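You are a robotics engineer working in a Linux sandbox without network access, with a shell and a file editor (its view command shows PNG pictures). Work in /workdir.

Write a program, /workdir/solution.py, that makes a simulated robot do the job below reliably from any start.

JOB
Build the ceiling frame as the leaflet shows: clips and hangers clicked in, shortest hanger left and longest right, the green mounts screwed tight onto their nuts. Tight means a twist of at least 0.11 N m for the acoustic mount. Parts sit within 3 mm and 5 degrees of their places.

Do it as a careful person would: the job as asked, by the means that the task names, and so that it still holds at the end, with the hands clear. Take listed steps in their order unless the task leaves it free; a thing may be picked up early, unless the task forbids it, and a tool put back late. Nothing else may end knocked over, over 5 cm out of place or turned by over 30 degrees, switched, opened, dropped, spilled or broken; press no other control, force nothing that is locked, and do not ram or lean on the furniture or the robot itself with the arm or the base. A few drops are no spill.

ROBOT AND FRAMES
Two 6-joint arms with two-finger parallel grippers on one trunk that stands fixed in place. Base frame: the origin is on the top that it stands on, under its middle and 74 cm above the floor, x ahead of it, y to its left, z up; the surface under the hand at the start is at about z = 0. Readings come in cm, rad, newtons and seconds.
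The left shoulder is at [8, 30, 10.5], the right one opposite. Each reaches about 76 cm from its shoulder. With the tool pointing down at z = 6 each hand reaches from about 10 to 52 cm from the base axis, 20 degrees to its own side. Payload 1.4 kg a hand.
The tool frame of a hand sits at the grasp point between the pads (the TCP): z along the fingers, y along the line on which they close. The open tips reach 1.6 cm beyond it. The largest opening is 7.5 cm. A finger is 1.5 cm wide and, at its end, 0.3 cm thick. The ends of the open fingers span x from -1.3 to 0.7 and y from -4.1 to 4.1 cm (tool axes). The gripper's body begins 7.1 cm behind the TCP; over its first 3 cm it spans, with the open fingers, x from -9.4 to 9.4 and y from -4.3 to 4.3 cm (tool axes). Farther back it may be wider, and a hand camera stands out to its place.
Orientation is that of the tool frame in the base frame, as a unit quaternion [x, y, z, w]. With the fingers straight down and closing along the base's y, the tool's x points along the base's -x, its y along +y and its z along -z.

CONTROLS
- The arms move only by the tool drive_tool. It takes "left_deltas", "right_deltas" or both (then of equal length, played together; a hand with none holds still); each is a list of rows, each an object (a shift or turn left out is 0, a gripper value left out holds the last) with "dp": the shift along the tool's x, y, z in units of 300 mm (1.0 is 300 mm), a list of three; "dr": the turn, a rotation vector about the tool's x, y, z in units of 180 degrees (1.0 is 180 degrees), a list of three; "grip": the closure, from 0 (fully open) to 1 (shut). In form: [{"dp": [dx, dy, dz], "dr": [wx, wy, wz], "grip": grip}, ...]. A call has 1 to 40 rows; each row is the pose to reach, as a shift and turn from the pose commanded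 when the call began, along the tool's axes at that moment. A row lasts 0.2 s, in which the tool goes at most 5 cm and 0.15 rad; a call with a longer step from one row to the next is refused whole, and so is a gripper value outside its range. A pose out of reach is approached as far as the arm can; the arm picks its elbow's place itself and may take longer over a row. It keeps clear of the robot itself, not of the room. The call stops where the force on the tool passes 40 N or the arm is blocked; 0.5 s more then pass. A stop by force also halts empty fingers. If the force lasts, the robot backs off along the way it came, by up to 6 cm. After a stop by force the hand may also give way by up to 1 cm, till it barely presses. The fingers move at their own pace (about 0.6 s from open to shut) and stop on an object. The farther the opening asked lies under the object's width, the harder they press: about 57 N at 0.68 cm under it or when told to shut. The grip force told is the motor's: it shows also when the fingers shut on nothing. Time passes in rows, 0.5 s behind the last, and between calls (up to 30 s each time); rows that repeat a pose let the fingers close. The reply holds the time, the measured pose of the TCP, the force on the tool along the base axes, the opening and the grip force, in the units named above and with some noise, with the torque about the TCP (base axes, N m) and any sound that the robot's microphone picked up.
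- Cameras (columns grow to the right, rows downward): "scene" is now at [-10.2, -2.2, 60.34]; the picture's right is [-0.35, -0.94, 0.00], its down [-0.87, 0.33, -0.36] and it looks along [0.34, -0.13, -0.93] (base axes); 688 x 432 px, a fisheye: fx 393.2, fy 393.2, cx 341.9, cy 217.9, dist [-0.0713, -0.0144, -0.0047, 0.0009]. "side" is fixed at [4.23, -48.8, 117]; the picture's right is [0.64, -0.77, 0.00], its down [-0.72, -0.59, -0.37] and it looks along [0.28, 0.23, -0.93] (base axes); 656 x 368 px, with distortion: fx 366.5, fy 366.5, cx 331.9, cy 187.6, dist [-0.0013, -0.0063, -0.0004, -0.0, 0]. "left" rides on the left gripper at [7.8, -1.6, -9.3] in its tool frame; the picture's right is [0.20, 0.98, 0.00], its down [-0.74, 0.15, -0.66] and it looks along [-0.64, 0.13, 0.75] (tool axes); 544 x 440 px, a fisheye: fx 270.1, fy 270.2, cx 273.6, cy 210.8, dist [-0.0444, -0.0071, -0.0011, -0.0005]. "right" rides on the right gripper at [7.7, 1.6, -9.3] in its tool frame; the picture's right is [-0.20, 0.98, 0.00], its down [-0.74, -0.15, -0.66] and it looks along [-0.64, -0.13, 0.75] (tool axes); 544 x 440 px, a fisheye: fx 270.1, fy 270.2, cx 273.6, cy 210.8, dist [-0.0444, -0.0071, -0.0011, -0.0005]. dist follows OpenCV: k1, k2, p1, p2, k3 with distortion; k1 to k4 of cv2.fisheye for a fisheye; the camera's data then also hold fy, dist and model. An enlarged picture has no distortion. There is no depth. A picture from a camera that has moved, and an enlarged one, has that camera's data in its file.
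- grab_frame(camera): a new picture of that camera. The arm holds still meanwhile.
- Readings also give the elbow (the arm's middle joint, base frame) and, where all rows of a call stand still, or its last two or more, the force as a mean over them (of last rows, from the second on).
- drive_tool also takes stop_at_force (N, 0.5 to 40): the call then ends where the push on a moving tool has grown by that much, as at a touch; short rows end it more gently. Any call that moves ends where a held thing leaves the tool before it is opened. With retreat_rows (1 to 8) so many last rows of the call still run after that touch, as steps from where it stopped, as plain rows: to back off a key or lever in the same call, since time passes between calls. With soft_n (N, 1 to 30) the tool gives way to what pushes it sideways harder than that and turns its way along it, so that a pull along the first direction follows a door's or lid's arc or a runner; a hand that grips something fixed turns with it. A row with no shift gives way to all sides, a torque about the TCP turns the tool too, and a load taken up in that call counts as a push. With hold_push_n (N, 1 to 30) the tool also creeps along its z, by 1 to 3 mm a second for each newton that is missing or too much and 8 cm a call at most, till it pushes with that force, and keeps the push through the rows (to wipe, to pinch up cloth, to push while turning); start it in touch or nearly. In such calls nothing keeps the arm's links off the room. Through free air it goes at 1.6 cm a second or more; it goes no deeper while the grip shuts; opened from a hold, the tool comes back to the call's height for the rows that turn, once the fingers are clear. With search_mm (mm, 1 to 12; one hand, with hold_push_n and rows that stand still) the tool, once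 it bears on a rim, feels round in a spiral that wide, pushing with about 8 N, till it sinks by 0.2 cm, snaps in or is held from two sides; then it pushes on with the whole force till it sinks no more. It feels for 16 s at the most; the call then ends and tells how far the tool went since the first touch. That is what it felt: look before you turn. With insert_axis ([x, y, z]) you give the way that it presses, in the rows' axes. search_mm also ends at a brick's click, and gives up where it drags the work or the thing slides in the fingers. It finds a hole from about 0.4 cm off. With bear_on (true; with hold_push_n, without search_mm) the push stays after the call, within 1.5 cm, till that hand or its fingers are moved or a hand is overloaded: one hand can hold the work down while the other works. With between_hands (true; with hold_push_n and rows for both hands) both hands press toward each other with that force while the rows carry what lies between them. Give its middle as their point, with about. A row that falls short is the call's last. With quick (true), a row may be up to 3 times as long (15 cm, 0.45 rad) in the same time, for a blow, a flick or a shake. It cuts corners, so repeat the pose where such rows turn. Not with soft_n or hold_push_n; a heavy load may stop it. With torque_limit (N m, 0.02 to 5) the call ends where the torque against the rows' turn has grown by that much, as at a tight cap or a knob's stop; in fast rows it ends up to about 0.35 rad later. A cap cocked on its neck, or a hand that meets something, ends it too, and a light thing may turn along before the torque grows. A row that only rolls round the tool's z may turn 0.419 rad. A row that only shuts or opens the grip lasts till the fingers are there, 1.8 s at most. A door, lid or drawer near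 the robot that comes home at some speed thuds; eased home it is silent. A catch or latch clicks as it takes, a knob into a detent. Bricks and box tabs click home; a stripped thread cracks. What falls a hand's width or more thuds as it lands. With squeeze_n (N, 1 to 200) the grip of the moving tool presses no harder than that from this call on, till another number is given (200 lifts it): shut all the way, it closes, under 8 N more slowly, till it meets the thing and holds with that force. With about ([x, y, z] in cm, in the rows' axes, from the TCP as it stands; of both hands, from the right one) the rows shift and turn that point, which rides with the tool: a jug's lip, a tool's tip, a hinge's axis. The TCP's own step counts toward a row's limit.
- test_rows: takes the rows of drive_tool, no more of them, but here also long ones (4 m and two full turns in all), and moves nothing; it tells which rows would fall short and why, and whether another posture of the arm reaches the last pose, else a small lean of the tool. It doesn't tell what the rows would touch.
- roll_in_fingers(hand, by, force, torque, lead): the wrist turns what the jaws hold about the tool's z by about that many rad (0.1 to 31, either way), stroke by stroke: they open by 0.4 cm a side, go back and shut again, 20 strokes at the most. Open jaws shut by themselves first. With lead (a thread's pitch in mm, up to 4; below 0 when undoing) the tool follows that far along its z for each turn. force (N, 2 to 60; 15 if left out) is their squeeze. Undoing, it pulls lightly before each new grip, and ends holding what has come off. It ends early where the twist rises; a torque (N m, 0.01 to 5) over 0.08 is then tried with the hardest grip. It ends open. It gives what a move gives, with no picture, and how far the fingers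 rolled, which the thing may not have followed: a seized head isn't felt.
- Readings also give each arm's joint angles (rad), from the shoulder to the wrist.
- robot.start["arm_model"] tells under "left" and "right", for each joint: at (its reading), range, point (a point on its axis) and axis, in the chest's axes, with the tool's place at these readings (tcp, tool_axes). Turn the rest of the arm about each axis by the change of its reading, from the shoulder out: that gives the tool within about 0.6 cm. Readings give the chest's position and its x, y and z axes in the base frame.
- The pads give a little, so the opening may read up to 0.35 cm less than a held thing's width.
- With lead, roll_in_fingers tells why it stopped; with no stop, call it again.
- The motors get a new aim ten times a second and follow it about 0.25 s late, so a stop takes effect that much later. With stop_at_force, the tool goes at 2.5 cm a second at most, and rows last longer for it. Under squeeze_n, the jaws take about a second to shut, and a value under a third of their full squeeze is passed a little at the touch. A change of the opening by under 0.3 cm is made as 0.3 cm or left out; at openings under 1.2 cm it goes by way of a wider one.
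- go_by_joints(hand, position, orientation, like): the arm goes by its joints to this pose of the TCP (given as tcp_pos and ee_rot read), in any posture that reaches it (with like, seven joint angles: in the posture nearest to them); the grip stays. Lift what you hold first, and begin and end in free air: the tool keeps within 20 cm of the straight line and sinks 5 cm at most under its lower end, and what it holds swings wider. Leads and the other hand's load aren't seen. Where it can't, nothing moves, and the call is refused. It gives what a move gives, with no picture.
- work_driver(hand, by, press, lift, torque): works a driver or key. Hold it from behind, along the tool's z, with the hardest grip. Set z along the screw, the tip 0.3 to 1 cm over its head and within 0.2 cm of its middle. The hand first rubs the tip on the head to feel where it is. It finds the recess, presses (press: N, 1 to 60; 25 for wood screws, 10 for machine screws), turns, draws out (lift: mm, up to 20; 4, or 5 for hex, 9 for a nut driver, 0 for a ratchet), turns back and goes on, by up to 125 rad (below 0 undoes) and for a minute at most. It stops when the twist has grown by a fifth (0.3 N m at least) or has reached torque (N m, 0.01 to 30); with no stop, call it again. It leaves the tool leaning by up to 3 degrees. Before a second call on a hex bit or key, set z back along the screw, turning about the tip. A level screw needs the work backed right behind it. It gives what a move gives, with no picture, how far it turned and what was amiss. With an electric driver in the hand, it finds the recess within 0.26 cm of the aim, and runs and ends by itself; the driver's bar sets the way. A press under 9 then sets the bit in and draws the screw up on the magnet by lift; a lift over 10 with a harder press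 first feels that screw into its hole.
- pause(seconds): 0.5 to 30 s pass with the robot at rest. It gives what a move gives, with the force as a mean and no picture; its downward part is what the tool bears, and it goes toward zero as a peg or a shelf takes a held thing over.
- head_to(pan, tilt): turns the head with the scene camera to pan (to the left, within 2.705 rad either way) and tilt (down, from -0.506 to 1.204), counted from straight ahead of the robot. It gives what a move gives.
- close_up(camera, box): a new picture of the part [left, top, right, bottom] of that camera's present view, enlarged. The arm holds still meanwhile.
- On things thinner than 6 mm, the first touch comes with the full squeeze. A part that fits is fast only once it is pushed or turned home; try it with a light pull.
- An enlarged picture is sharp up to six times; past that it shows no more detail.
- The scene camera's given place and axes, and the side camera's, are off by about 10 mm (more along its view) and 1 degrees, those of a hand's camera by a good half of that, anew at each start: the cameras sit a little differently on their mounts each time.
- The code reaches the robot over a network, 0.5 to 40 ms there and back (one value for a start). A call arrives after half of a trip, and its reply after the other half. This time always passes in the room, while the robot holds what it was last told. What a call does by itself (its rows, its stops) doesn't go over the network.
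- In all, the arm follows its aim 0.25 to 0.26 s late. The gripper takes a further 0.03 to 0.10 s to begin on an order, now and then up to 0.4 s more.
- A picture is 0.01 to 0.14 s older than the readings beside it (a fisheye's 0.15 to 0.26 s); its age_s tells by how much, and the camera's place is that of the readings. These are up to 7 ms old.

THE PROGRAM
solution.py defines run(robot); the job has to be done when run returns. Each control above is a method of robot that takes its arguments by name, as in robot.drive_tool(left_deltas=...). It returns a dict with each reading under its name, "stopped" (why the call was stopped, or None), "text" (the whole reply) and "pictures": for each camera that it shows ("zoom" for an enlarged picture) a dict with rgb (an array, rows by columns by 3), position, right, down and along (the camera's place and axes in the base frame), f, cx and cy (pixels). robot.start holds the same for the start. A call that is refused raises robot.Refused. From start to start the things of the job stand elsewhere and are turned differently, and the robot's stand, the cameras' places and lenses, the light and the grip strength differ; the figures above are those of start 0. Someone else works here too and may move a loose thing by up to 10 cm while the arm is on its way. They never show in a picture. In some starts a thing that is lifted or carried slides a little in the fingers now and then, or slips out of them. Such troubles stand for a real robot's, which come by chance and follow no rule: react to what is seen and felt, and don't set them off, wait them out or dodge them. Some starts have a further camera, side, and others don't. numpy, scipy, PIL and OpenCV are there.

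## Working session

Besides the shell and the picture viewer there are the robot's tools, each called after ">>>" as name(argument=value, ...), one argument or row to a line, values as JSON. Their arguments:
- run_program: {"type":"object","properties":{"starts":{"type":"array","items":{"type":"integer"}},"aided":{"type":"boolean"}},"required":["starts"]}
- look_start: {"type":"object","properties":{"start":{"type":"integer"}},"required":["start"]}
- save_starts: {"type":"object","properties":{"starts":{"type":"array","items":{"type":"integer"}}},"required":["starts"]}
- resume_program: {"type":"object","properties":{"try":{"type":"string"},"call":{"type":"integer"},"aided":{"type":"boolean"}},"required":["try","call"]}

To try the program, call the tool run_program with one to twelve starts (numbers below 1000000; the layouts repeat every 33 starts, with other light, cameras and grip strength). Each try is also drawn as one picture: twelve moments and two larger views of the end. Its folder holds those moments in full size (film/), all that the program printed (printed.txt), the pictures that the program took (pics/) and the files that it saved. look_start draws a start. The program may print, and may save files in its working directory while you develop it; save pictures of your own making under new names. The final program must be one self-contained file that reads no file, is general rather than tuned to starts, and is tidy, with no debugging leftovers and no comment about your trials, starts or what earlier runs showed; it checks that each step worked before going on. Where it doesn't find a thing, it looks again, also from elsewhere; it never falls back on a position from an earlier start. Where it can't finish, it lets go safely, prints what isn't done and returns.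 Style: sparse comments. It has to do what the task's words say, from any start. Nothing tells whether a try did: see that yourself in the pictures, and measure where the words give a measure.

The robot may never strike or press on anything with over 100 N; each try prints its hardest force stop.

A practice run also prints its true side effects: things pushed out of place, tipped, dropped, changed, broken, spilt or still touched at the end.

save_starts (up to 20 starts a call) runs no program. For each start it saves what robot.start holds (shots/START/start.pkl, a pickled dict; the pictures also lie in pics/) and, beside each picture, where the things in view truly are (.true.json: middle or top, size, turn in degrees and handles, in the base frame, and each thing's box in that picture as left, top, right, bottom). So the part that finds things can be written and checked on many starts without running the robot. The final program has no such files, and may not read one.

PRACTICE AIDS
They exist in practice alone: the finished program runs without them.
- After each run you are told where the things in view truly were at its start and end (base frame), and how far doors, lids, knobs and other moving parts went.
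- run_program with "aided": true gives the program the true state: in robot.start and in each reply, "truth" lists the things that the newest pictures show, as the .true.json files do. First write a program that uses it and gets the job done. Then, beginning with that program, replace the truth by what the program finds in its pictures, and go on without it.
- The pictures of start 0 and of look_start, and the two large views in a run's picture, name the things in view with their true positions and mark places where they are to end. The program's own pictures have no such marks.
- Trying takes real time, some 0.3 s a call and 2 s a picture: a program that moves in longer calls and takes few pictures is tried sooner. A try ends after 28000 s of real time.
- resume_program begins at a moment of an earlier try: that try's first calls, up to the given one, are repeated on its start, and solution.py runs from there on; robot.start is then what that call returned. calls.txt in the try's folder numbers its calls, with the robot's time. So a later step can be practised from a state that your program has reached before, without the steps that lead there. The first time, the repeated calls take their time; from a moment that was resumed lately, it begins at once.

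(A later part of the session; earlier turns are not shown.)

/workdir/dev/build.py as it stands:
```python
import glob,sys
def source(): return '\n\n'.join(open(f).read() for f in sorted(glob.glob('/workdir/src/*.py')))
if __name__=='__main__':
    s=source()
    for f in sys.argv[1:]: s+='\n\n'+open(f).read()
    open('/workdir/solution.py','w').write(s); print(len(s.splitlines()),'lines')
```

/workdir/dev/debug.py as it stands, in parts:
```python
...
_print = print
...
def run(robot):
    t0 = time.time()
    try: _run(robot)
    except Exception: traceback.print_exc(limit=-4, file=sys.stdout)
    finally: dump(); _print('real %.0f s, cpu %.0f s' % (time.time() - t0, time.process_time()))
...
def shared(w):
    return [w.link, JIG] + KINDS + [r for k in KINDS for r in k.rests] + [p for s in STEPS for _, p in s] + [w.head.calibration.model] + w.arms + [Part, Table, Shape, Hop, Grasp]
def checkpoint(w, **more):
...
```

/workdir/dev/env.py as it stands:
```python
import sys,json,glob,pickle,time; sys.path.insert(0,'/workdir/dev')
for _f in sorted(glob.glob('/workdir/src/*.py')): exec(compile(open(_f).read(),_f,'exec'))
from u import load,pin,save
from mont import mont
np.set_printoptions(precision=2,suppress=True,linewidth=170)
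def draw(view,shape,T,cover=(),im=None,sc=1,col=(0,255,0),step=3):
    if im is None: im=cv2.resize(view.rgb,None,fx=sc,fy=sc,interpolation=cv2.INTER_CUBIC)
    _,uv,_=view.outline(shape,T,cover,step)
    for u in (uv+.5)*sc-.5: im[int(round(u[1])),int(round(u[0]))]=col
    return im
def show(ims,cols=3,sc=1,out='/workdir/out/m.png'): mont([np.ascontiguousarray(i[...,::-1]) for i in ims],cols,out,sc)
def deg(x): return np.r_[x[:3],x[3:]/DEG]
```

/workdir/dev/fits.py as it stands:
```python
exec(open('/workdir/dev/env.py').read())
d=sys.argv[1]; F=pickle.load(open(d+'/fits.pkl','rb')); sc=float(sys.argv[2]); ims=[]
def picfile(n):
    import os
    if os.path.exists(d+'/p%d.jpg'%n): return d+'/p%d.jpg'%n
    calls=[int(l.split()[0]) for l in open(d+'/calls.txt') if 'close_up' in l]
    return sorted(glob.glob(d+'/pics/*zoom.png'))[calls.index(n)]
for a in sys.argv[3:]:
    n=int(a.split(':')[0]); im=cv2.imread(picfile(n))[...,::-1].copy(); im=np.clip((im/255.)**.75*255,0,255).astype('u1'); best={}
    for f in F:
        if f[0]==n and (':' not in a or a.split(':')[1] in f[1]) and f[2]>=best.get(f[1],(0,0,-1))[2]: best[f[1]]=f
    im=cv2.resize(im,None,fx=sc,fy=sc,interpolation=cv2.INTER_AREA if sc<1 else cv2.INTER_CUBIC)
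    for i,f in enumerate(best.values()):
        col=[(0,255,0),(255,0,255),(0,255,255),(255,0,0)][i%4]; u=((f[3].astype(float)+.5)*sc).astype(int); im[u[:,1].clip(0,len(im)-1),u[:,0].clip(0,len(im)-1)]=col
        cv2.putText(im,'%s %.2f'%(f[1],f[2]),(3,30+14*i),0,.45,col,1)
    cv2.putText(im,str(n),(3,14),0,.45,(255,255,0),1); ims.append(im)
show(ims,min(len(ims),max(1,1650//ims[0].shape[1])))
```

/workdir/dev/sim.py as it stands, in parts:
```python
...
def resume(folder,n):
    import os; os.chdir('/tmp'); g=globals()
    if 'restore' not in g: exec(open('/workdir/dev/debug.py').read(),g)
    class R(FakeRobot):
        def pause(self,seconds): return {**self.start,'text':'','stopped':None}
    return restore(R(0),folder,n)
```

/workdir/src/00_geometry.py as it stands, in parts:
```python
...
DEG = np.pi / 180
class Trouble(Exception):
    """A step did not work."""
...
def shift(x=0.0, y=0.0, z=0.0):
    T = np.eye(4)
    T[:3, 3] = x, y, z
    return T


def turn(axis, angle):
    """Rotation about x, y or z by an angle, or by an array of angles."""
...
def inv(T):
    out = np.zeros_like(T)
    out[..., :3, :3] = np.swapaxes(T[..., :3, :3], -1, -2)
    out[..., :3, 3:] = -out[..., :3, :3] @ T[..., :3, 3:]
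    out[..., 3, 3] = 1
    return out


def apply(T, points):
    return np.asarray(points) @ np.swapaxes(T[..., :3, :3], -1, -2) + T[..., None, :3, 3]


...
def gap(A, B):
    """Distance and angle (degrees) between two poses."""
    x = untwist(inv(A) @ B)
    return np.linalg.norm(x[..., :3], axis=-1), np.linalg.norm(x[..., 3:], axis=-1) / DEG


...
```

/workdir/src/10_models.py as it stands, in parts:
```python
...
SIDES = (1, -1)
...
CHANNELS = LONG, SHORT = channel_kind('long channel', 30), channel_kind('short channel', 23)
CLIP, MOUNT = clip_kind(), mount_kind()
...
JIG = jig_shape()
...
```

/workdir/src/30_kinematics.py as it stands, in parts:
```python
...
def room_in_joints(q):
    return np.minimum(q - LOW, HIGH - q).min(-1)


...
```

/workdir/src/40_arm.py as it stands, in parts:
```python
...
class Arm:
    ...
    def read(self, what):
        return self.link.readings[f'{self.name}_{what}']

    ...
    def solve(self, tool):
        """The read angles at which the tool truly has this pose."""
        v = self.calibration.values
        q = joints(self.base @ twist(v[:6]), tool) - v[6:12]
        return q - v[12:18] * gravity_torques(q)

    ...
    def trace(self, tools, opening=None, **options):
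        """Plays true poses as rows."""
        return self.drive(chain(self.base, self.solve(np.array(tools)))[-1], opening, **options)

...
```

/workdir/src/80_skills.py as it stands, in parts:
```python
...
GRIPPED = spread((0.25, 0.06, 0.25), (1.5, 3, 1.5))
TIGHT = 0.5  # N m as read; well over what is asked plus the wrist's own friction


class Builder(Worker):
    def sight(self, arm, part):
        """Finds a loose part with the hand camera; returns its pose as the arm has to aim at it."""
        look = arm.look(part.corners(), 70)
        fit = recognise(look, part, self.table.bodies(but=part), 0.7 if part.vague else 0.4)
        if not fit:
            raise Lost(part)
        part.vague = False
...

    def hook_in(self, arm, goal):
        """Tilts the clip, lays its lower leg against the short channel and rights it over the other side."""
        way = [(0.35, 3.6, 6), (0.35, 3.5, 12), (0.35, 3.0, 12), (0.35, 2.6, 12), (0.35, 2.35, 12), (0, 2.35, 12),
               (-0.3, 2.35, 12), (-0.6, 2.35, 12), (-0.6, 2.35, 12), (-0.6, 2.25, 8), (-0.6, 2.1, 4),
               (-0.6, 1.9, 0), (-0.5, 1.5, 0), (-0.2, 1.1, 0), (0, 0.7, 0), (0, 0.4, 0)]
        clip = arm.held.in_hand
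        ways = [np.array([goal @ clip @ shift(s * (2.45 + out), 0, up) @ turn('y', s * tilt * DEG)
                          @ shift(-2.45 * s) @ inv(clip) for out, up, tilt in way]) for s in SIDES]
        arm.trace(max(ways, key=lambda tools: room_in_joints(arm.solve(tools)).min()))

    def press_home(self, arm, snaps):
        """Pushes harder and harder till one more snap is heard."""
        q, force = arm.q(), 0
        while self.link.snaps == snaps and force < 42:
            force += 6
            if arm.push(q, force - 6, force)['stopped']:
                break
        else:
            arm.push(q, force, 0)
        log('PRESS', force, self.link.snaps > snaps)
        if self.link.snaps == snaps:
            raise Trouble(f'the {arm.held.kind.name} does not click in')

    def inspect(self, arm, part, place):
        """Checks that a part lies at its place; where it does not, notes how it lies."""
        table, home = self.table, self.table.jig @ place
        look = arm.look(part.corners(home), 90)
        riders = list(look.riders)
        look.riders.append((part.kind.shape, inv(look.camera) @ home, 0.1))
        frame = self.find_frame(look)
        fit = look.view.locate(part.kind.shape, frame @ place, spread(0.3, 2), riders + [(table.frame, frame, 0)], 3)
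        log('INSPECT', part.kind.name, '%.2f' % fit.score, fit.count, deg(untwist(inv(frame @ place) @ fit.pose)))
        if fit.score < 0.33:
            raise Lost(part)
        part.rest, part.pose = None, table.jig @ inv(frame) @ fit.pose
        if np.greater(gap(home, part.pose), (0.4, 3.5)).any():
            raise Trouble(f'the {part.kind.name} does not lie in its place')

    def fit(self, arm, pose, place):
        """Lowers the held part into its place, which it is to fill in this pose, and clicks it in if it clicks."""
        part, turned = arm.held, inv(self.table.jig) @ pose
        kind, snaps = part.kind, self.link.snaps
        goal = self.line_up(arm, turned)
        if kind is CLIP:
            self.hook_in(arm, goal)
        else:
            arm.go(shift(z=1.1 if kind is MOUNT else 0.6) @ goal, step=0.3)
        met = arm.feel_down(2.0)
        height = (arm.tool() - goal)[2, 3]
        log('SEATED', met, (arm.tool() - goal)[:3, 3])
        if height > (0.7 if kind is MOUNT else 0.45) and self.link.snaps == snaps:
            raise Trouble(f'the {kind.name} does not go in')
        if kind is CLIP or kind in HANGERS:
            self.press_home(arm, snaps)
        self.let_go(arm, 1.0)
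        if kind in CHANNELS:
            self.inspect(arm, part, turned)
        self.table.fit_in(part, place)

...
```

>>> run_program(
  starts=[0,2,3,21],
)

```text
start 0: the program ran to its end; ended at 246 s after 188 calls; force stops 0; side effects: none; picture: runs/028_start0/film.png
truly, at the start (base frame, cm): long channel middle [33.3, -37.6, 0.9], turned 177.0 degrees; long channel middle [24.8, -46.5, 0.9], turned -3.0 degrees; short channel middle [30.0, 5.6, 0.9], turned -5.0 degrees; short channel middle [33.1, 14.6, 0.9], turned -3.0 degrees; short channel middle [25.9, 25.4, 0.9], turned -2.0 degrees; saddle clip middle [15.7, -60.3, 1.6], turned -174.0 degrees; saddle clip middle [24.7, -71.5, 1.6], turned -103.0 degrees; saddle clip middle [30.1, -55.8, 1.6], turned -113.0 degrees; saddle clip middle [32.9, -70.3, 1.6], turned 54.0 degrees; saddle clip middle [51.2, -61.1, 1.6], turned 5.0 degrees; saddle clip middle [55.6, -70.0, 1.6], turned -142.0 degrees; short hanger middle [33.0, 35.4, 1.3], turned 150.0 degrees; medium hanger middle [51.3, 27.1, 1.3], turned 9.0 degrees; long hanger middle [20.1, 35.8, 1.0], turned 151.0 degrees; acoustic mount middle [55.7, 8.6, 1.5], turned -62.0 degrees; acoustic mount middle [48.6, 10.0, 1.5], turned -17.0 degrees
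truly, at the end (base frame, cm): long channel middle [33.3, -37.6, 0.9], turned 177.0 degrees; long channel middle [43.2, -17.0, 2.1], turned 90.0 degrees; short channel middle [30.0, 5.6, 0.9], turned -5.0 degrees; short channel middle [33.1, 14.6, 0.9], turned -3.0 degrees; short channel middle [25.9, 25.4, 0.9], turned -2.0 degrees; saddle clip middle [15.7, -60.3, 1.6], turned -174.0 degrees; saddle clip middle [24.7, -71.5, 1.6], turned -103.0 degrees; saddle clip middle [30.1, -55.8, 1.6], turned -113.0 degrees; saddle clip middle [32.9, -70.3, 1.6], turned 54.0 degrees; saddle clip middle [51.2, -61.1, 1.6], turned 5.0 degrees; saddle clip middle [55.6, -70.0, 1.6], turned -142.0 degrees; short hanger middle [33.0, 35.4, 1.3], turned 150.0 degrees; medium hanger middle [51.3, 27.1, 1.3], turned 9.0 degrees; long hanger middle [20.1, 35.8, 1.0], turned 151.0 degrees; acoustic mount middle [55.7, 8.6, 1.5], turned -62.0 degrees; acoustic mount middle [48.6, 10.0, 1.5], turned -17.0 degrees
160: Setback: the long channel does not go in
Traceback (most recent call last):
  File "solution.py", line 1689, in build
    self.persist(self.advance)
    ~~~~~~~~~~~~^^^^^^^^^^^^^^
  File "solution.py", line 1669, in persist
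    action(*arguments)
    ~~~~~~^^^^^^^^^^^^
  File "solution.py", line 1762, in advance
    self.link('pause', seconds=0.5); checkpoint(self); _advance(self)
                                     ~~~~~~~~~~^^^^^^
  File "solution.py", line 1783, in checkpoint
    P(f).dump(dict(table=w.table, head=cal(w.head.calibration), arms=[({k: v for k, v in a.__dict__.items() if k != 'calibration'}, cal(a.calibration)) for a in w.arms], more=more, lenses={k: {**v, 'rgb': v['rgb'].shape} for k, v in w.link.start['pictures'].items()}))
    ~~~~~~~~~^^^^^^^^^^^^^^^^^^^^^^^^^^^^^^^^^^^^^^^^^^^^^^^^^^^^^^^^^^^^^^^^^^^^^^^^^^^^^^^^^^^^^^^^^^^^^^^^^^^^^^^^^^^^^^^^^^^^^^^^^^^^^^^^^^^^^^^^^^^^^^^^^^^^^^^^^^^^^^^^^^^^^^^^^^^^^^^^^^^^^^^^^^^^^^^^^^^^^^^^^^^^^^^^^^^^^^^^^^^^^^^^^^^^^^^^^^^^^^^^^^^^^^^^^^^^^^^
_pickle.PicklingError: Can't pickle <function Shape.<lambda> at 0x7f9d60f06340>: import of module '<run_path>' failed
real 345 s, cpu 65 s

start 2: the program ran to its end; ended at 234 s after 177 calls; force stops 0; side effects: none; picture: runs/028_start2/film.png
truly, at the start (base frame, cm): long channel middle [28.2, -24.1, 0.9], turned 9.0 degrees; long channel middle [29.7, -34.3, 0.9], turned -2.0 degrees; short channel middle [14.1, -6.1, 0.9], turned 82.0 degrees; short channel middle [22.3, 21.0, 0.9], turned 12.0 degrees; short channel middle [36.6, 36.2, 0.9], turned -4.0 degrees; saddle clip middle [16.6, -49.6, 1.6], turned -125.0 degrees; saddle clip middle [22.9, -58.5, 1.6], turned -149.0 degrees; saddle clip middle [34.9, -50.6, 1.6], turned 21.0 degrees; saddle clip middle [25.0, -50.0, 1.6], turned -116.0 degrees; saddle clip middle [51.0, -37.6, 1.6], turned -80.0 degrees; saddle clip middle [53.4, -47.1, 1.6], turned 157.0 degrees; short hanger middle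 [38.0, 47.2, 1.3], turned -28.0 degrees; medium hanger middle [27.9, 50.5, 1.3], turned -110.0 degrees; long hanger middle [18.1, 45.4, 1.0], turned -52.0 degrees; acoustic mount middle [44.0, 20.5, 1.5], turned 54.0 degrees; acoustic mount middle [46.3, 28.3, 1.5], turned -105.0 degrees
truly, at the end (base frame, cm): long channel middle [28.8, -2.0, 2.1], turned 90.0 degrees; long channel middle [29.7, -34.3, 0.9], turned -2.0 degrees; short channel middle [14.1, -6.1, 0.9], turned 82.0 degrees; short channel middle [22.3, 21.0, 0.9], turned 12.0 degrees; short channel middle [36.6, 36.2, 0.9], turned -4.0 degrees; saddle clip middle [16.6, -49.6, 1.6], turned -125.0 degrees; saddle clip middle [22.9, -58.5, 1.6], turned -149.0 degrees; saddle clip middle [34.9, -50.6, 1.6], turned 21.0 degrees; saddle clip middle [25.0, -50.0, 1.6], turned -116.0 degrees; saddle clip middle [53.4, -47.1, 1.6], turned 157.0 degrees; short hanger middle [38.0, 47.2, 1.3], turned -28.0 degrees; medium hanger middle [27.9, 50.5, 1.3], turned -110.0 degrees; long hanger middle [18.1, 45.4, 1.0], turned -52.0 degrees; acoustic mount middle [44.0, 20.5, 1.5], turned 54.0 degrees; acoustic mount middle [46.3, 28.3, 1.5], turned -105.0 degrees; acoustic mount middle [57.8, 47.5, 1.5], turned -106.0 degrees
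Traceback (most recent call last):
  File "solution.py", line 1689, in build
    self.persist(self.advance)
    ~~~~~~~~~~~~^^^^^^^^^^^^^^
  File "solution.py", line 1669, in persist
    action(*arguments)
    ~~~~~~^^^^^^^^^^^^
  File "solution.py", line 1762, in advance
    self.link('pause', seconds=0.5); checkpoint(self); _advance(self)
                                     ~~~~~~~~~~^^^^^^
  File "solution.py", line 1783, in checkpoint
    P(f).dump(dict(table=w.table, head=cal(w.head.calibration), arms=[({k: v for k, v in a.__dict__.items() if k != 'calibration'}, cal(a.calibration)) for a in w.arms], more=more, lenses={k: {**v, 'rgb': v['rgb'].shape} for k, v in w.link.start['pictures'].items()}))
    ~~~~~~~~~^^^^^^^^^^^^^^^^^^^^^^^^^^^^^^^^^^^^^^^^^^^^^^^^^^^^^^^^^^^^^^^^^^^^^^^^^^^^^^^^^^^^^^^^^^^^^^^^^^^^^^^^^^^^^^^^^^^^^^^^^^^^^^^^^^^^^^^^^^^^^^^^^^^^^^^^^^^^^^^^^^^^^^^^^^^^^^^^^^^^^^^^^^^^^^^^^^^^^^^^^^^^^^^^^^^^^^^^^^^^^^^^^^^^^^^^^^^^^^^^^^^^^^^^^^^^^^^
_pickle.PicklingError: Can't pickle <function Shape.<lambda> at 0x7efca450a340>: import of module '<run_path>' failed
real 307 s, cpu 53 s

start 3: the program ran to its end; ended at 271 s after 202 calls; force stops 0; side effects: none; picture: runs/028_start3/film.png
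truly, at the start (base frame, cm): long channel middle [32.7, -33.3, 0.9], turned 0.0 degrees; long channel middle [37.6, -42.4, 0.9], turned -6.0 degrees; short channel middle [34.5, 11.0, 0.9], turned 0.0 degrees; short channel middle [35.4, 19.8, 0.9], turned 0.0 degrees; short channel middle [41.1, 29.4, 0.9], turned -4.0 degrees; saddle clip middle [11.4, -44.7, 1.6], turned -70.0 degrees; saddle clip middle [10.2, -56.9, 1.6], turned -9.0 degrees; saddle clip middle [32.4, -53.2, 1.6], turned -117.0 degrees; saddle clip middle [16.2, -68.0, 1.6], turned -65.0 degrees; saddle clip middle [49.4, -51.2, 1.6], turned -105.0 degrees; saddle clip middle [44.7, -59.3, 1.6], turned -58.0 degrees; short hanger middle [32.7, 38.8, 1.3], turned -8.0 degrees; medium hanger middle [50.1, 38.4, 1.3], turned -7.0 degrees; long hanger middle [19.6, 35.3, 1.0], turned 24.0 degrees; acoustic mount middle [51.1, 15.1, 1.5], turned 4.0 degrees; acoustic mount middle [51.0, 22.1, 1.5], turned -98.0 degrees
truly, at the end (base frame, cm): long channel middle [43.2, -12.0, 2.1], turned 90.0 degrees; long channel middle [37.6, -42.4, 0.9], turned -6.0 degrees; short channel middle [34.5, 11.0, 0.9], turned 0.0 degrees; short channel middle [35.4, 19.8, 0.9], turned 0.0 degrees; short channel middle [41.1, 29.4, 0.9], turned -4.0 degrees; saddle clip middle [11.4, -44.7, 1.6], turned -70.0 degrees; saddle clip middle [10.2, -56.9, 1.6], turned -9.0 degrees; saddle clip middle [32.4, -53.2, 1.6], turned -117.0 degrees; saddle clip middle [16.2, -68.0, 1.6], turned -65.0 degrees; saddle clip middle [49.4, -51.2, 1.6], turned -105.0 degrees; saddle clip middle [44.7, -59.3, 1.6], turned -58.0 degrees; short hanger middle [32.7, 38.8, 1.3], turned -8.0 degrees; medium hanger middle [50.1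, 38.4, 1.3], turned -7.0 degrees; long hanger middle [19.6, 35.3, 1.0], turned 24.0 degrees; acoustic mount middle [51.1, 15.1, 1.5], turned 4.0 degrees; acoustic mount middle [51.0, 22.1, 1.5], turned -98.0 degrees
171: Setback: the long channel does not go in
Traceback (most recent call last):
  File "solution.py", line 1689, in build
    self.persist(self.advance)
    ~~~~~~~~~~~~^^^^^^^^^^^^^^
  File "solution.py", line 1669, in persist
    action(*arguments)
    ~~~~~~^^^^^^^^^^^^
  File "solution.py", line 1762, in advance
    self.link('pause', seconds=0.5); checkpoint(self); _advance(self)
                                     ~~~~~~~~~~^^^^^^
  File "solution.py", line 1783, in checkpoint
    P(f).dump(dict(table=w.table, head=cal(w.head.calibration), arms=[({k: v for k, v in a.__dict__.items() if k != 'calibration'}, cal(a.calibration)) for a in w.arms], more=more, lenses={k: {**v, 'rgb': v['rgb'].shape} for k, v in w.link.start['pictures'].items()}))
    ~~~~~~~~~^^^^^^^^^^^^^^^^^^^^^^^^^^^^^^^^^^^^^^^^^^^^^^^^^^^^^^^^^^^^^^^^^^^^^^^^^^^^^^^^^^^^^^^^^^^^^^^^^^^^^^^^^^^^^^^^^^^^^^^^^^^^^^^^^^^^^^^^^^^^^^^^^^^^^^^^^^^^^^^^^^^^^^^^^^^^^^^^^^^^^^^^^^^^^^^^^^^^^^^^^^^^^^^^^^^^^^^^^^^^^^^^^^^^^^^^^^^^^^^^^^^^^^^^^^^^^^^
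_pickle.PicklingError: Can't pickle <function Shape.<lambda> at 0x7f9c9cd0a340>: import of module '<run_path>' failed
real 362 s, cpu 67 s

start 21: the program ran to its end; ended at 372 s after 276 calls; force stops 0; side effects: none; picture: runs/028_start21/film.png
truly, at the start (base frame, cm): long channel middle [34.9, -51.0, 0.9], turned 1.0 degrees; long channel middle [41.0, -58.3, 0.9], turned 0.0 degrees; short channel middle [34.2, 1.7, 0.9], turned -178.0 degrees; short channel middle [10.4, 6.7, 0.9], turned 99.0 degrees; short channel middle [28.1, 9.1, 0.9], turned -4.0 degrees; saddle clip middle [23.9, -69.5, 1.6], turned -92.0 degrees; saddle clip middle [11.0, -80.3, 1.6], turned 46.0 degrees; saddle clip middle [20.6, -61.0, 1.6], turned -123.0 degrees; saddle clip middle [30.0, -83.3, 1.6], turned 63.0 degrees; saddle clip middle [53.8, -73.2, 1.6], turned -82.0 degrees; saddle clip middle [45.6, -72.8, 1.6], turned 174.0 degrees; short hanger middle [37.1, 26.6, 1.3], turned 129.0 degrees; medium hanger middle [49.7, 20.9, 1.3], turned 31.0 degrees; long hanger middle [17.7, 29.0, 1.0], turned 115.0 degrees; acoustic mount middle [53.1, -1.1, 1.5], turned -29.0 degrees; acoustic mount middle [52.0, 10.0, 1.5], turned -176.0 degrees
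truly, at the end (base frame, cm): long channel middle [28.8, -27.0, 2.1], turned -90.0 degrees; long channel middle [41.0, -58.3, 0.9], turned 0.0 degrees; short channel middle [34.2, 1.7, 0.9], turned -178.0 degrees; short channel middle [10.4, 6.7, 0.9], turned 99.0 degrees; short channel middle [28.1, 9.1, 0.9], turned -4.0 degrees; saddle clip middle [23.9, -69.5, 1.6], turned -92.0 degrees; saddle clip middle [11.0, -80.3, 1.6], turned 46.0 degrees; saddle clip middle [20.6, -61.0, 1.6], turned -123.0 degrees; saddle clip middle [30.0, -83.3, 1.6], turned 63.0 degrees; saddle clip middle [53.8, -73.2, 1.6], turned -82.0 degrees; saddle clip middle [45.6, -72.8, 1.6], turned 174.0 degrees; short hanger middle [37.1, 26.6, 1.3], turned 129.0 degrees; medium hanger middle [49.7, 20.9, 1.3], turned 31.0 degrees; long hanger middle [17.7, 29.0, 1.0], turned 115.0 degrees; acoustic mount middle [53.1, -1.1, 1.5], turned -29.0 degrees; acoustic mount middle [52.0, 10.0, 1.5], turned -176.0 degrees
203: Setback: the long channel does not go in
217: Setback: the long channel does not go in
230: Setback: the long channel does not go in
255: Setback: the long channel does not go in
Traceback (most recent call last):
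  File "solution.py", line 1689, in build
    self.persist(self.advance)
    ~~~~~~~~~~~~^^^^^^^^^^^^^^
  File "solution.py", line 1669, in persist
    action(*arguments)
    ~~~~~~^^^^^^^^^^^^
  File "solution.py", line 1762, in advance
    self.link('pause', seconds=0.5); checkpoint(self); _advance(self)
                                     ~~~~~~~~~~^^^^^^
  File "solution.py", line 1783, in checkpoint
    P(f).dump(dict(table=w.table, head=cal(w.head.calibration), arms=[({k: v for k, v in a.__dict__.items() if k != 'calibration'}, cal(a.calibration)) for a in w.arms], more=more, lenses={k: {**v, 'rgb': v['rgb'].shape} for k, v in w.link.start['pictures'].items()}))
    ~~~~~~~~~^^^^^^^^^^^^^^^^^^^^^^^^^^^^^^^^^^^^^^^^^^^^^^^^^^^^^^^^^^^^^^^^^^^^^^^^^^^^^^^^^^^^^^^^^^^^^^^^^^^^^^^^^^^^^^^^^^^^^^^^^^^^^^^^^^^^^^^^^^^^^^^^^^^^^^^^^^^^^^^^^^^^^^^^^^^^^^^^^^^^^^^^^^^^^^^^^^^^^^^^^^^^^^^^^^^^^^^^^^^^^^^^^^^^^^^^^^^^^^^^^^^^^^^^^^^^^^^
_pickle.PicklingError: Can't pickle <function Shape.<lambda> at 0x7f4dbfdda340>: import of module '<run_path>' failed
real 512 s, cpu 93 s
```

```bash
cd /workdir; python3 - <<'E'
p='dev/debug.py'; s=open(p).read()
s=s.replace("+ w.arms + [Part, Table, Shape, Hop, Grasp]","+ w.arms + [Part, Table, Shape, Hop, Grasp, JIG.telltale]")
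s=s.replace("except Exception: traceback.print_exc(limit=-4, file=sys.stdout)","except Exception: _print('\\n'.join(l[:160] for l in traceback.format_exc(limit=-4).split('\\n') if '~~' not in l and '^^' not in l))")
open(p,'w').write(s)
E
sed -n '/> fit left\|> fit right/,$p' runs/028_start0/log.txt | cut -c1-190 | head -70
```

```text
 143  201.3 > fit right  
 144  204.9  . drive r 15  [ 29.09 -18.03   5.98] F [ 0.8 -0.8 -0.6] M [-0.02  0.02  0.  ] w 4.63 57.1 
 145  204.9  fit right pic 145 long channel s 0.59 n 383 p 1 sur 2.9 [-0.32  0.1  -0.14  3.56 -0.49 -0.04]
 145  204.9  fit right pic 145 frame s 0.55 n 423 p 125 sur 2.6 [-0.21  0.28 -0.09 -0.1  -0.01  0.51]
 146  206.5  . drive r 3  [ 28.54 -17.85   4.74] F [-0.1 -0.1 -0.8] M [-0.02  0.02 -0.01] w 4.63 57.1 
 147  207.5  . drive r 2  [ 28.65 -18.04   4.72] F [-1.8 -0.4 -1.5] M [-0.02 -0.03 -0.05] w 4.63 56.7 
 148  208.4  . drive r 2  [ 28.67 -18.06   4.72] F [-0.5 -0.4 -1.7] M [-0.03 -0.01  0.04] w 4.63 56.7 
 149  209.3  . drive r 2  [ 28.74 -17.95   4.92] F [ 0.2 -0.2 -1.4] M [ 0.02 -0.03  0.02] w 4.63 56.8 
 150  209.3  fit right pic 150 long channel s 0.62 n 378 p 1 sur 0.9 [-0.2   0.01  0.    0.25 -0.12 -0.06]
 150  209.3  fit right pic 150 frame s 0.51 n 417 p 108 sur 1.6 [-0.03 -0.07  0.12  0.05 -0.06 -0.36]
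 150  209.3 LINEUP [-0.1   0.42  1.5 ] [-0.04 -0.11  0.43]
 151  210.7  . drive r 2  [ 28.87 -18.3    4.93] F [ 0.  -0.6 -1.8] M [-0.02 -0.03 -0.02] w 4.63 56.5 
 152  211.6  . drive r 2  [ 28.87 -18.41   5.03] F [ 0.8  0.2 -2.1] M [-0.01 -0.04 -0.01] w 4.63 56.7 
 153  211.6  fit right pic 153 long channel s 0.68 n 386 p 4 sur 0.5 [-0.13  0.    0.01  0.09  0.1   0.01]
 153  211.6  fit right pic 153 frame s 0.50 n 424 p 106 sur 1.4 [-0.01 -0.09  0.12 -0.04 -0.06 -0.27]
 153  211.6 LINEUP [0.04 0.13 1.6 ] [ 0.06  0.05 -0.14]
 154  213.6  . drive r 5  [ 28.89 -18.54   4.48] F [2.3 1.2 0.9] M [-0.16  0.02 -0.03] w 4.63 56.1 
 155  214.5  . drive r 2  [ 28.87 -18.64   4.28] F [1.  0.9 1.6] M [-0.15  0.02 -0.02] w 4.63 56.5 
 156  215.4  . drive r 2  [ 28.9  -18.66   4.08] F [0.4 0.5 1. ] M [-0.27  0.01  0.01] w 4.63 56.3 
 157  216.3  . drive r 2  [ 28.91 -18.66   4.01] F [0.1 0.1 4.7] M [-0.03 -0.12  0.03] w 4.63 56.7 
 158  217.2  . drive r 2  [ 28.92 -18.66   3.99] F [-0.1  1.2  6.4] M [-0.05 -0.13  0.02] w 4.63 57.0 
 159  218.2  . drive r 2  [ 28.91 -18.65   3.98] F [1.  1.8 9. ] M [ 0.05 -0.15  0.04] w 4.63 56.9 
 160  219.1  . drive r 2  [ 28.9  -18.67   4.02] F [-1.   0.5  2.1] M [-0.09 -0.04  0.02] w 4.63 56.5 
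 160  219.1 SEATED True [ 0.08 -0.13  0.58]
 160  219.1 ! trouble in fit the long channel does not go in
 160  219.1 PRINT Setback: the long channel does not go in
 161  220.1 HOP long channel right [ 25.9 -45.7   0.9] lean 0 to [ 44.4 -16.9   3.5] lean 0 w 4.7 PLACE cost 2.8
 161  220.1 > fit right  
 162  221.6  . drive r 5  [ 28.85 -18.65   7.26] F [-0.8 -0.4 -1.9] M [-0.01 -0.03  0.02] w 4.63 56.4 
 163  223.2  . drive r 5  [ 43.15 -18.26   6.21] F [-4.1 -2.3 -2.5] M [-0.04 -0.02  0.01] w 4.63 56.1 
 164  223.2  fit right pic 164 long channel s 0.58 n 389 p 1 sur 0.9 [ 0.21  0.02 -0.04  0.33 -1.5   0.01]
 164  223.2  fit right pic 164 frame s 0.55 n 300 p 89 sur 1.5 [ 0.07 -0.16 -0.02 -0.19 -0.12 -0.24]
 165  224.8  . drive r 3  [ 43.37 -18.44   5.06] F [ 2.9  1.8 -0.2] M [-0.05  0.02 -0.01] w 4.63 56.9 
 166  225.7  . drive r 2  [ 43.31 -18.49   4.92] F [-2.   0.2 -1. ] M [ 0.01  0.02 -0.02] w 4.63 56.3 
 167  225.7  fit right pic 167 long channel s 0.60 n 407 p 1 sur 0.2 [ 0.03 -0.    0.01 -0.02  0.06  0.02]
 167  225.7  fit right pic 167 frame s 0.49 n 330 p 79 sur 1.6 [-0.07 -0.03  0.03 -0.14 -0.18 -0.22]
 167  225.7 LINEUP [ 0.1  -0.14  1.52] [0.13 0.4  0.06]
 168  227.1  . drive r 2  [ 43.32 -18.33   4.77] F [ 1.8  0.5 -0.9] M [ 0.01  0.02 -0.01] w 4.63 56.3 
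 169  228.0  . drive r 2  [ 43.24 -18.38   4.81] F [ 1.6  0.2 -1.2] M [ 0.04 -0.02 -0.01] w 4.63 56.4 
 170  228.9  . drive r 2  [ 43.15 -18.35   5.  ] F [ 1.3  0.7 -1.6] M [0.01 0.01 0.  ] w 4.63 56.9 
 171  228.9  fit right pic 171 long channel s 0.60 n 403 p 1 sur 0.1 [ 0.01 -0.    0.01 -0.01  0.07  0.01]
 171  228.9  fit right pic 171 frame s 0.48 n 333 p 77 sur 1.8 [-0.11  0.09  0.02 -0.17 -0.18  0.03]
 171  228.9 LINEUP [-0.   -0.16  1.59] [ 0.18  0.23 -0.15]
 172  230.3  . drive r 2  [ 43.1  -18.2    5.09] F [ 0.5 -0.6 -1.1] M [ 0.   -0.01  0.  ] w 4.63 56.6 
 173  230.3  fit right pic 173 long channel s 0.61 n 397 p 1 sur 0.1 [ 0.01  0.   -0.01 -0.02 -0.05 -0.01]
 173  230.3  fit right pic 173 frame s 0.50 n 327 p 81 sur 1.4 [-0.06  0.09 -0.01 -0.13 -0.18 -0.01]
 173  230.3 LINEUP [-0.07 -0.05  1.68] [-0.2  -0.04  0.03]
 174  232.3  . drive r 5  [ 43.14 -18.23   4.33] F [-2.  -0.4 -1.9] M [-0.06 -0.01 -0.02] w 4.63 56.6 
 175  233.2  . drive r 2  [ 43.2  -18.16   4.31] F [1.9 1.4 1. ] M [-0.18 -0.01  0.02] w 4.63 56.4 
 176  234.1  . drive r 2  [ 43.21 -18.21   4.21] F [1.  1.5 0.2] M [-0.16 -0.01 -0.07] w 4.63 56.7 
 177  235.1  . drive r 2  [ 43.28 -18.18   4.03] F [0.6 1.3 0.9] M [-0.25  0.02 -0.07] w 4.63 57.0 
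 178  236.0  . drive r 2  [ 43.29 -18.14   3.82] F [2.6 1.1 2.1] M [-0.04 -0.1  -0.01] w 4.63 56.9 
 179  236.9  . drive r 2  [ 43.31 -18.15   3.8 ] F [1.6 0.4 4.2] M [-0.02 -0.08 -0.01] w 4.63 56.6 
 180  237.8  . drive r 2  [ 43.34 -18.02   3.37] F [-0.1  0.6  2.7] M [ 0.07 -0.05  0.  ] w 4.63 56.6 
 181  238.7  . drive r 2  [ 43.36 -18.04   3.35] F [0.5 1.  5.2] M [-0.04 -0.08  0.01] w 4.63 56.7 
 182  239.7  . drive r 2  [ 43.34 -18.07   3.32] F [0.5 2.1 6.4] M [ 0.05 -0.12 -0.01] w 4.63 56.1 
 183  240.6  . drive r 2  [ 43.34 -18.05   3.32] F [-0.1  0.7  5.5] M [ 0.12 -0.14  0.04] w 4.63 56.9 
 184  241.5  . drive r 2  [ 43.3  -18.07   3.36] F [-2.9 -0.4  2.2] M [ 0.05 -0.12  0.  ] w 4.63 56.2 
 184  241.5 SEATED True [ 0.13  0.09 -0.04]
 185  242.6  . drive r 2  [ 43.29 -18.08   3.32] F [-2.1  0.5  0.1] M [ 0.   -0.01 -0.01] w 5.64 0.2 
 186  244.4  . drive r 6  [ 43.38 -18.25   7.32] F [-1.2 -0.9 -0.4] M [ 0.02  0.   -0.01] w 5.64 0.2 
 187  244.4  fit right pic 187 frame s 0.52 n 481 p 131 sur 1.1 [-0.03 -0.06 -0.01 -0.06 -0.06 -0.19]
 187  244.4  fit right pic 187 long channel s 0.64 n 399 p 3 sur 1.3 [-0.04  0.08  0.03  2.98  0.2  -0.07]
 187  244.4 INSPECT long channel 0.64 399 [-0.04  0.08  0.03  2.98  0.2  -0.07]
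```

```bash
cd /workdir; python3 dev/fits.py runs/028_start0 1.0 145 153 187; grep "fit\|LINEUP\|SEATED\|INSPECT\|HOP" runs/028_start21/log.txt | sed -n '/HOP/,$p' | grep -v frame | cut -c1-150 | head -40
```

```text
 176  250.7 HOP long channel right [ 36.3 -49.6   0.9] lean 0 to [ 29.9 -26.7   3.5] lean 0 w 4.7 PLACE cost 2.8
 178  255.9  fit right pic 178 long channel s 0.75 n 461 p 6 sur 0.9 [-0.31 -0.11 -0.11  0.11 -0.27  0.13]
 178  255.9  fit right pic 178 short channel s 0.42 n 411 p -13 sur 0.7 [-0.2  -0.1  -0.1   0.04 -0.06  0.12]
 178  255.9  fit right pic 178 short channel s 0.40 n 475 p -18 sur 1.4 [-0.49 -0.12 -0.12  0.08 -0.37  0.16]
 180  257.9  fit right pic 180 long channel s 0.72 n 454 p 6 sur 0.5 [ 0.08 -0.01  0.07 -0.09 -0.3  -0.15]
 180  257.9  fit right pic 180 short channel s 0.40 n 399 p -14 sur 0.6 [-0.02 -0.01  0.1   0.02 -0.4  -0.12]
 180  257.9  fit right pic 180 short channel s 0.38 n 508 p -19 sur 0.6 [-0.11  0.    0.05 -0.2  -0.34 -0.11]
 184  262.5  fit right pic 184 long channel s 0.71 n 324 p 4 sur 0.6 [ 0.08  0.01  0.12 -0.17 -0.    0.08]
 185  263.8 HOP long channel right [ 36.1 -49.7   0.9] lean 0 to [ 29.9 -26.7   3.5] lean 0 w 4.7 PLACE cost 2.7
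 185  263.8 > fit right  
 187  267.2  fit right pic 187 long channel s 0.73 n 383 p 3 sur 1.7 [ 0.2  -0.06 -0.09 -2.07  0.3  -0.04]
 192  271.6  fit right pic 192 long channel s 0.74 n 320 p 4 sur 0.6 [0.04 0.02 0.02 0.8  0.07 0.  ]
 192  271.6 LINEUP [0.06 0.26 1.73] [0.02 0.41 0.54]
 196  274.8  fit right pic 196 long channel s 0.74 n 327 p 4 sur 0.3 [-0.03  0.01  0.02  0.44 -0.02  0.01]
 196  274.8 LINEUP [-0.05 -0.01  1.6 ] [0.04 0.47 0.  ]
 203  282.4 SEATED True [0.   0.   0.47]
 203  282.4 ! trouble in fit the long channel does not go in
 204  283.5 HOP long channel right [ 36.1 -49.7   0.9] lean 0 to [ 29.9 -24.9   3.5] lean 0 w 4.7 PLACE cost 2.7
 204  283.5 > fit right  
 207  292.3  fit right pic 207 long channel s 0.72 n 321 p 4 sur 1.0 [-0.25  0.01  0.03  0.57  2.11  0.07]
 212  296.9  fit right pic 212 long channel s 0.74 n 332 p 5 sur 0.1 [-0.04  0.01  0.01  0.11  0.    0.02]
 212  296.9 LINEUP [-0.05  0.    1.48] [-0.21 -0.15 -0.04]
 217  302.4 SEATED True [0.25 0.11 1.1 ]
 217  302.4 ! trouble in fit the long channel does not go in
 218  303.4 HOP long channel right [ 36.1 -49.7   0.9] lean 0 to [ 44.3 -24.8   3.5] lean 0 w 4.7 PLACE cost 2.7
 218  303.4 > fit right  
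 221  306.5  fit right pic 221 long channel s 0.74 n 454 p 5 sur 1.0 [-0.05  0.05  0.05  1.49  0.08 -0.01]
 223  308.3  fit right pic 223 long channel s 0.74 n 453 p 5 sur 0.1 [-0.04  0.    0.01  0.04 -0.04  0.01]
 223  308.3 LINEUP [ 0.12 -0.03  1.61] [-0.12  0.19  0.03]
 230  315.9 SEATED True [ 0.11 -0.    0.61]
 230  315.9 ! trouble in fit the long channel does not go in
 231  316.9 HOP long channel right [ 36.1 -49.7   0.9] lean 0 to [ 44.3 -26.6   3.5] lean 0 w 4.7 PLACE cost 2.7
 231  316.9 > fit right  
 234  325.3  fit right pic 234 long channel s 0.68 n 390 p 1 sur 2.8 [ 0.27 -0.11 -0.12 -3.69 -1.81  0.08]
 238  328.9  fit right pic 238 long channel s 0.74 n 322 p 4 sur 0.7 [ 0.15 -0.01  0.01 -0.45 -0.08 -0.01]
 238  328.9 LINEUP [-0.05  0.24  1.44] [ 0.07 -0.09  0.22]
 243  333.1  fit right pic 243 long channel s 0.71 n 329 p 4 sur 0.3 [ 0.04 -0.01 -0.01 -0.35  0.07  0.  ]
 243  333.1 LINEUP [ 0.15 -0.01  1.71] [-0.41 -0.74  0.1 ]
 248  337.3  fit right pic 248 long channel s 0.70 n 330 p 3 sur 0.1 [-0.03 -0.01 -0.   -0.2   0.01 -0.01]
 248  337.3 LINEUP [0.12 0.04 1.6 ] [-0.05 -0.42 -0.08]
```

View /workdir/out/m.png

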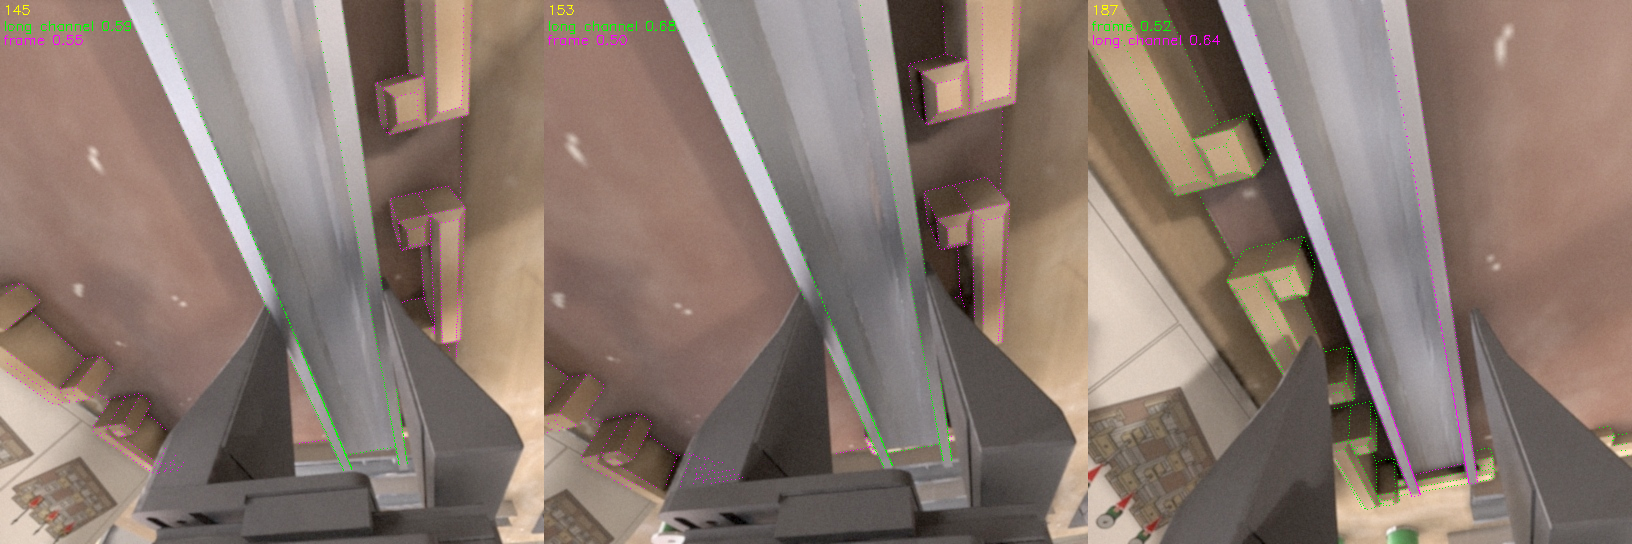

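```bash
cd /workdir; python3 - <<'E'
p='src/80_skills.py'; s=open(p).read()
a=s.index("    def hook_in("); b=s.index("    def press_home(")
s=s[:a]+'''    def hook_in(self, arm, goal, end, way):
        """Tilts the held part, lays its lower end against what it fits to, and rights it there."""
        held = arm.held.in_hand
        ways = [np.array([goal @ held @ shift(s * (end + out), 0, up) @ turn('y', s * tilt * DEG)
                          @ shift(-s * end) @ inv(held) for out, up, tilt in way]) for s in SIDES]
        arm.trace(max(ways, key=lambda tools: min(room_in_joints(arm.solve(tools)).min(), 0.1)
                      + 0.01 * self.random.random()))

'''+s[b:]
s=s.replace('''TIGHT = 0.5  # N m as read; well over what is asked plus the wrist's own friction
''','''TIGHT = 0.5  # N m as read; well over what is asked plus the wrist's own friction

# Ways in for a part's lower end: outward, up, tilt in degrees
CLIP_WAY = [(0.35, 3.6, 6), (0.35, 3.5, 12), (0.35, 3.0, 12), (0.35, 2.6, 12), (0.35, 2.35, 12), (0, 2.35, 12),
            (-0.3, 2.35, 12), (-0.6, 2.35, 12), (-0.6, 2.35, 12), (-0.6, 2.25, 8), (-0.6, 2.1, 4),
            (-0.6, 1.9, 0), (-0.5, 1.5, 0), (-0.2, 1.1, 0), (0, 0.7, 0), (0, 0.4, 0)]
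CHANNEL_WAY = [(-0.3, 1.7, 2), (-0.5, 1.6, 4), (-0.5, 1.6, 4), (-0.5, 1.2, 4), (-0.5, 0.8, 4), (-0.5, 0.45, 4),
               (-0.5, 0.45, 4), (-0.1, 0.45, 4), (0.3, 0.45, 4), (0.75, 0.45, 4), (0.75, 0.45, 4), (0.75, 0.45, 2.6),
               (0.75, 0.4, 1.3), (0.75, 0.3, 0), (0.75, 0.3, 0), (0.35, 0.3, 0), (0, 0.3, 0)]
''')
s=s.replace('''        if kind is CLIP:
            self.hook_in(arm, goal)
        else:''','''        if kind is CLIP:
            self.hook_in(arm, goal, 2.45, CLIP_WAY)
        elif kind in CHANNELS:
            self.hook_in(arm, goal, kind.shape.high[0], CHANNEL_WAY)
        else:''')
s=s.replace('''        if np.greater(gap(home, part.pose), (0.4, 3.5)).any():
            raise Trouble(f'the {part.kind.name} does not lie in its place')''','''        ends = [(s * part.kind.shape.high[0], 0, 1) for s in SIDES]
        if np.abs(apply(inv(home) @ part.pose, ends) - ends)[:, 1:].max() > 0.55:
            raise Trouble(f'the {part.kind.name} does not lie in its place')''')
open(p,'w').write(s)
E
python3 dev/build.py dev/debug.py
```

```text
1806 lines
```

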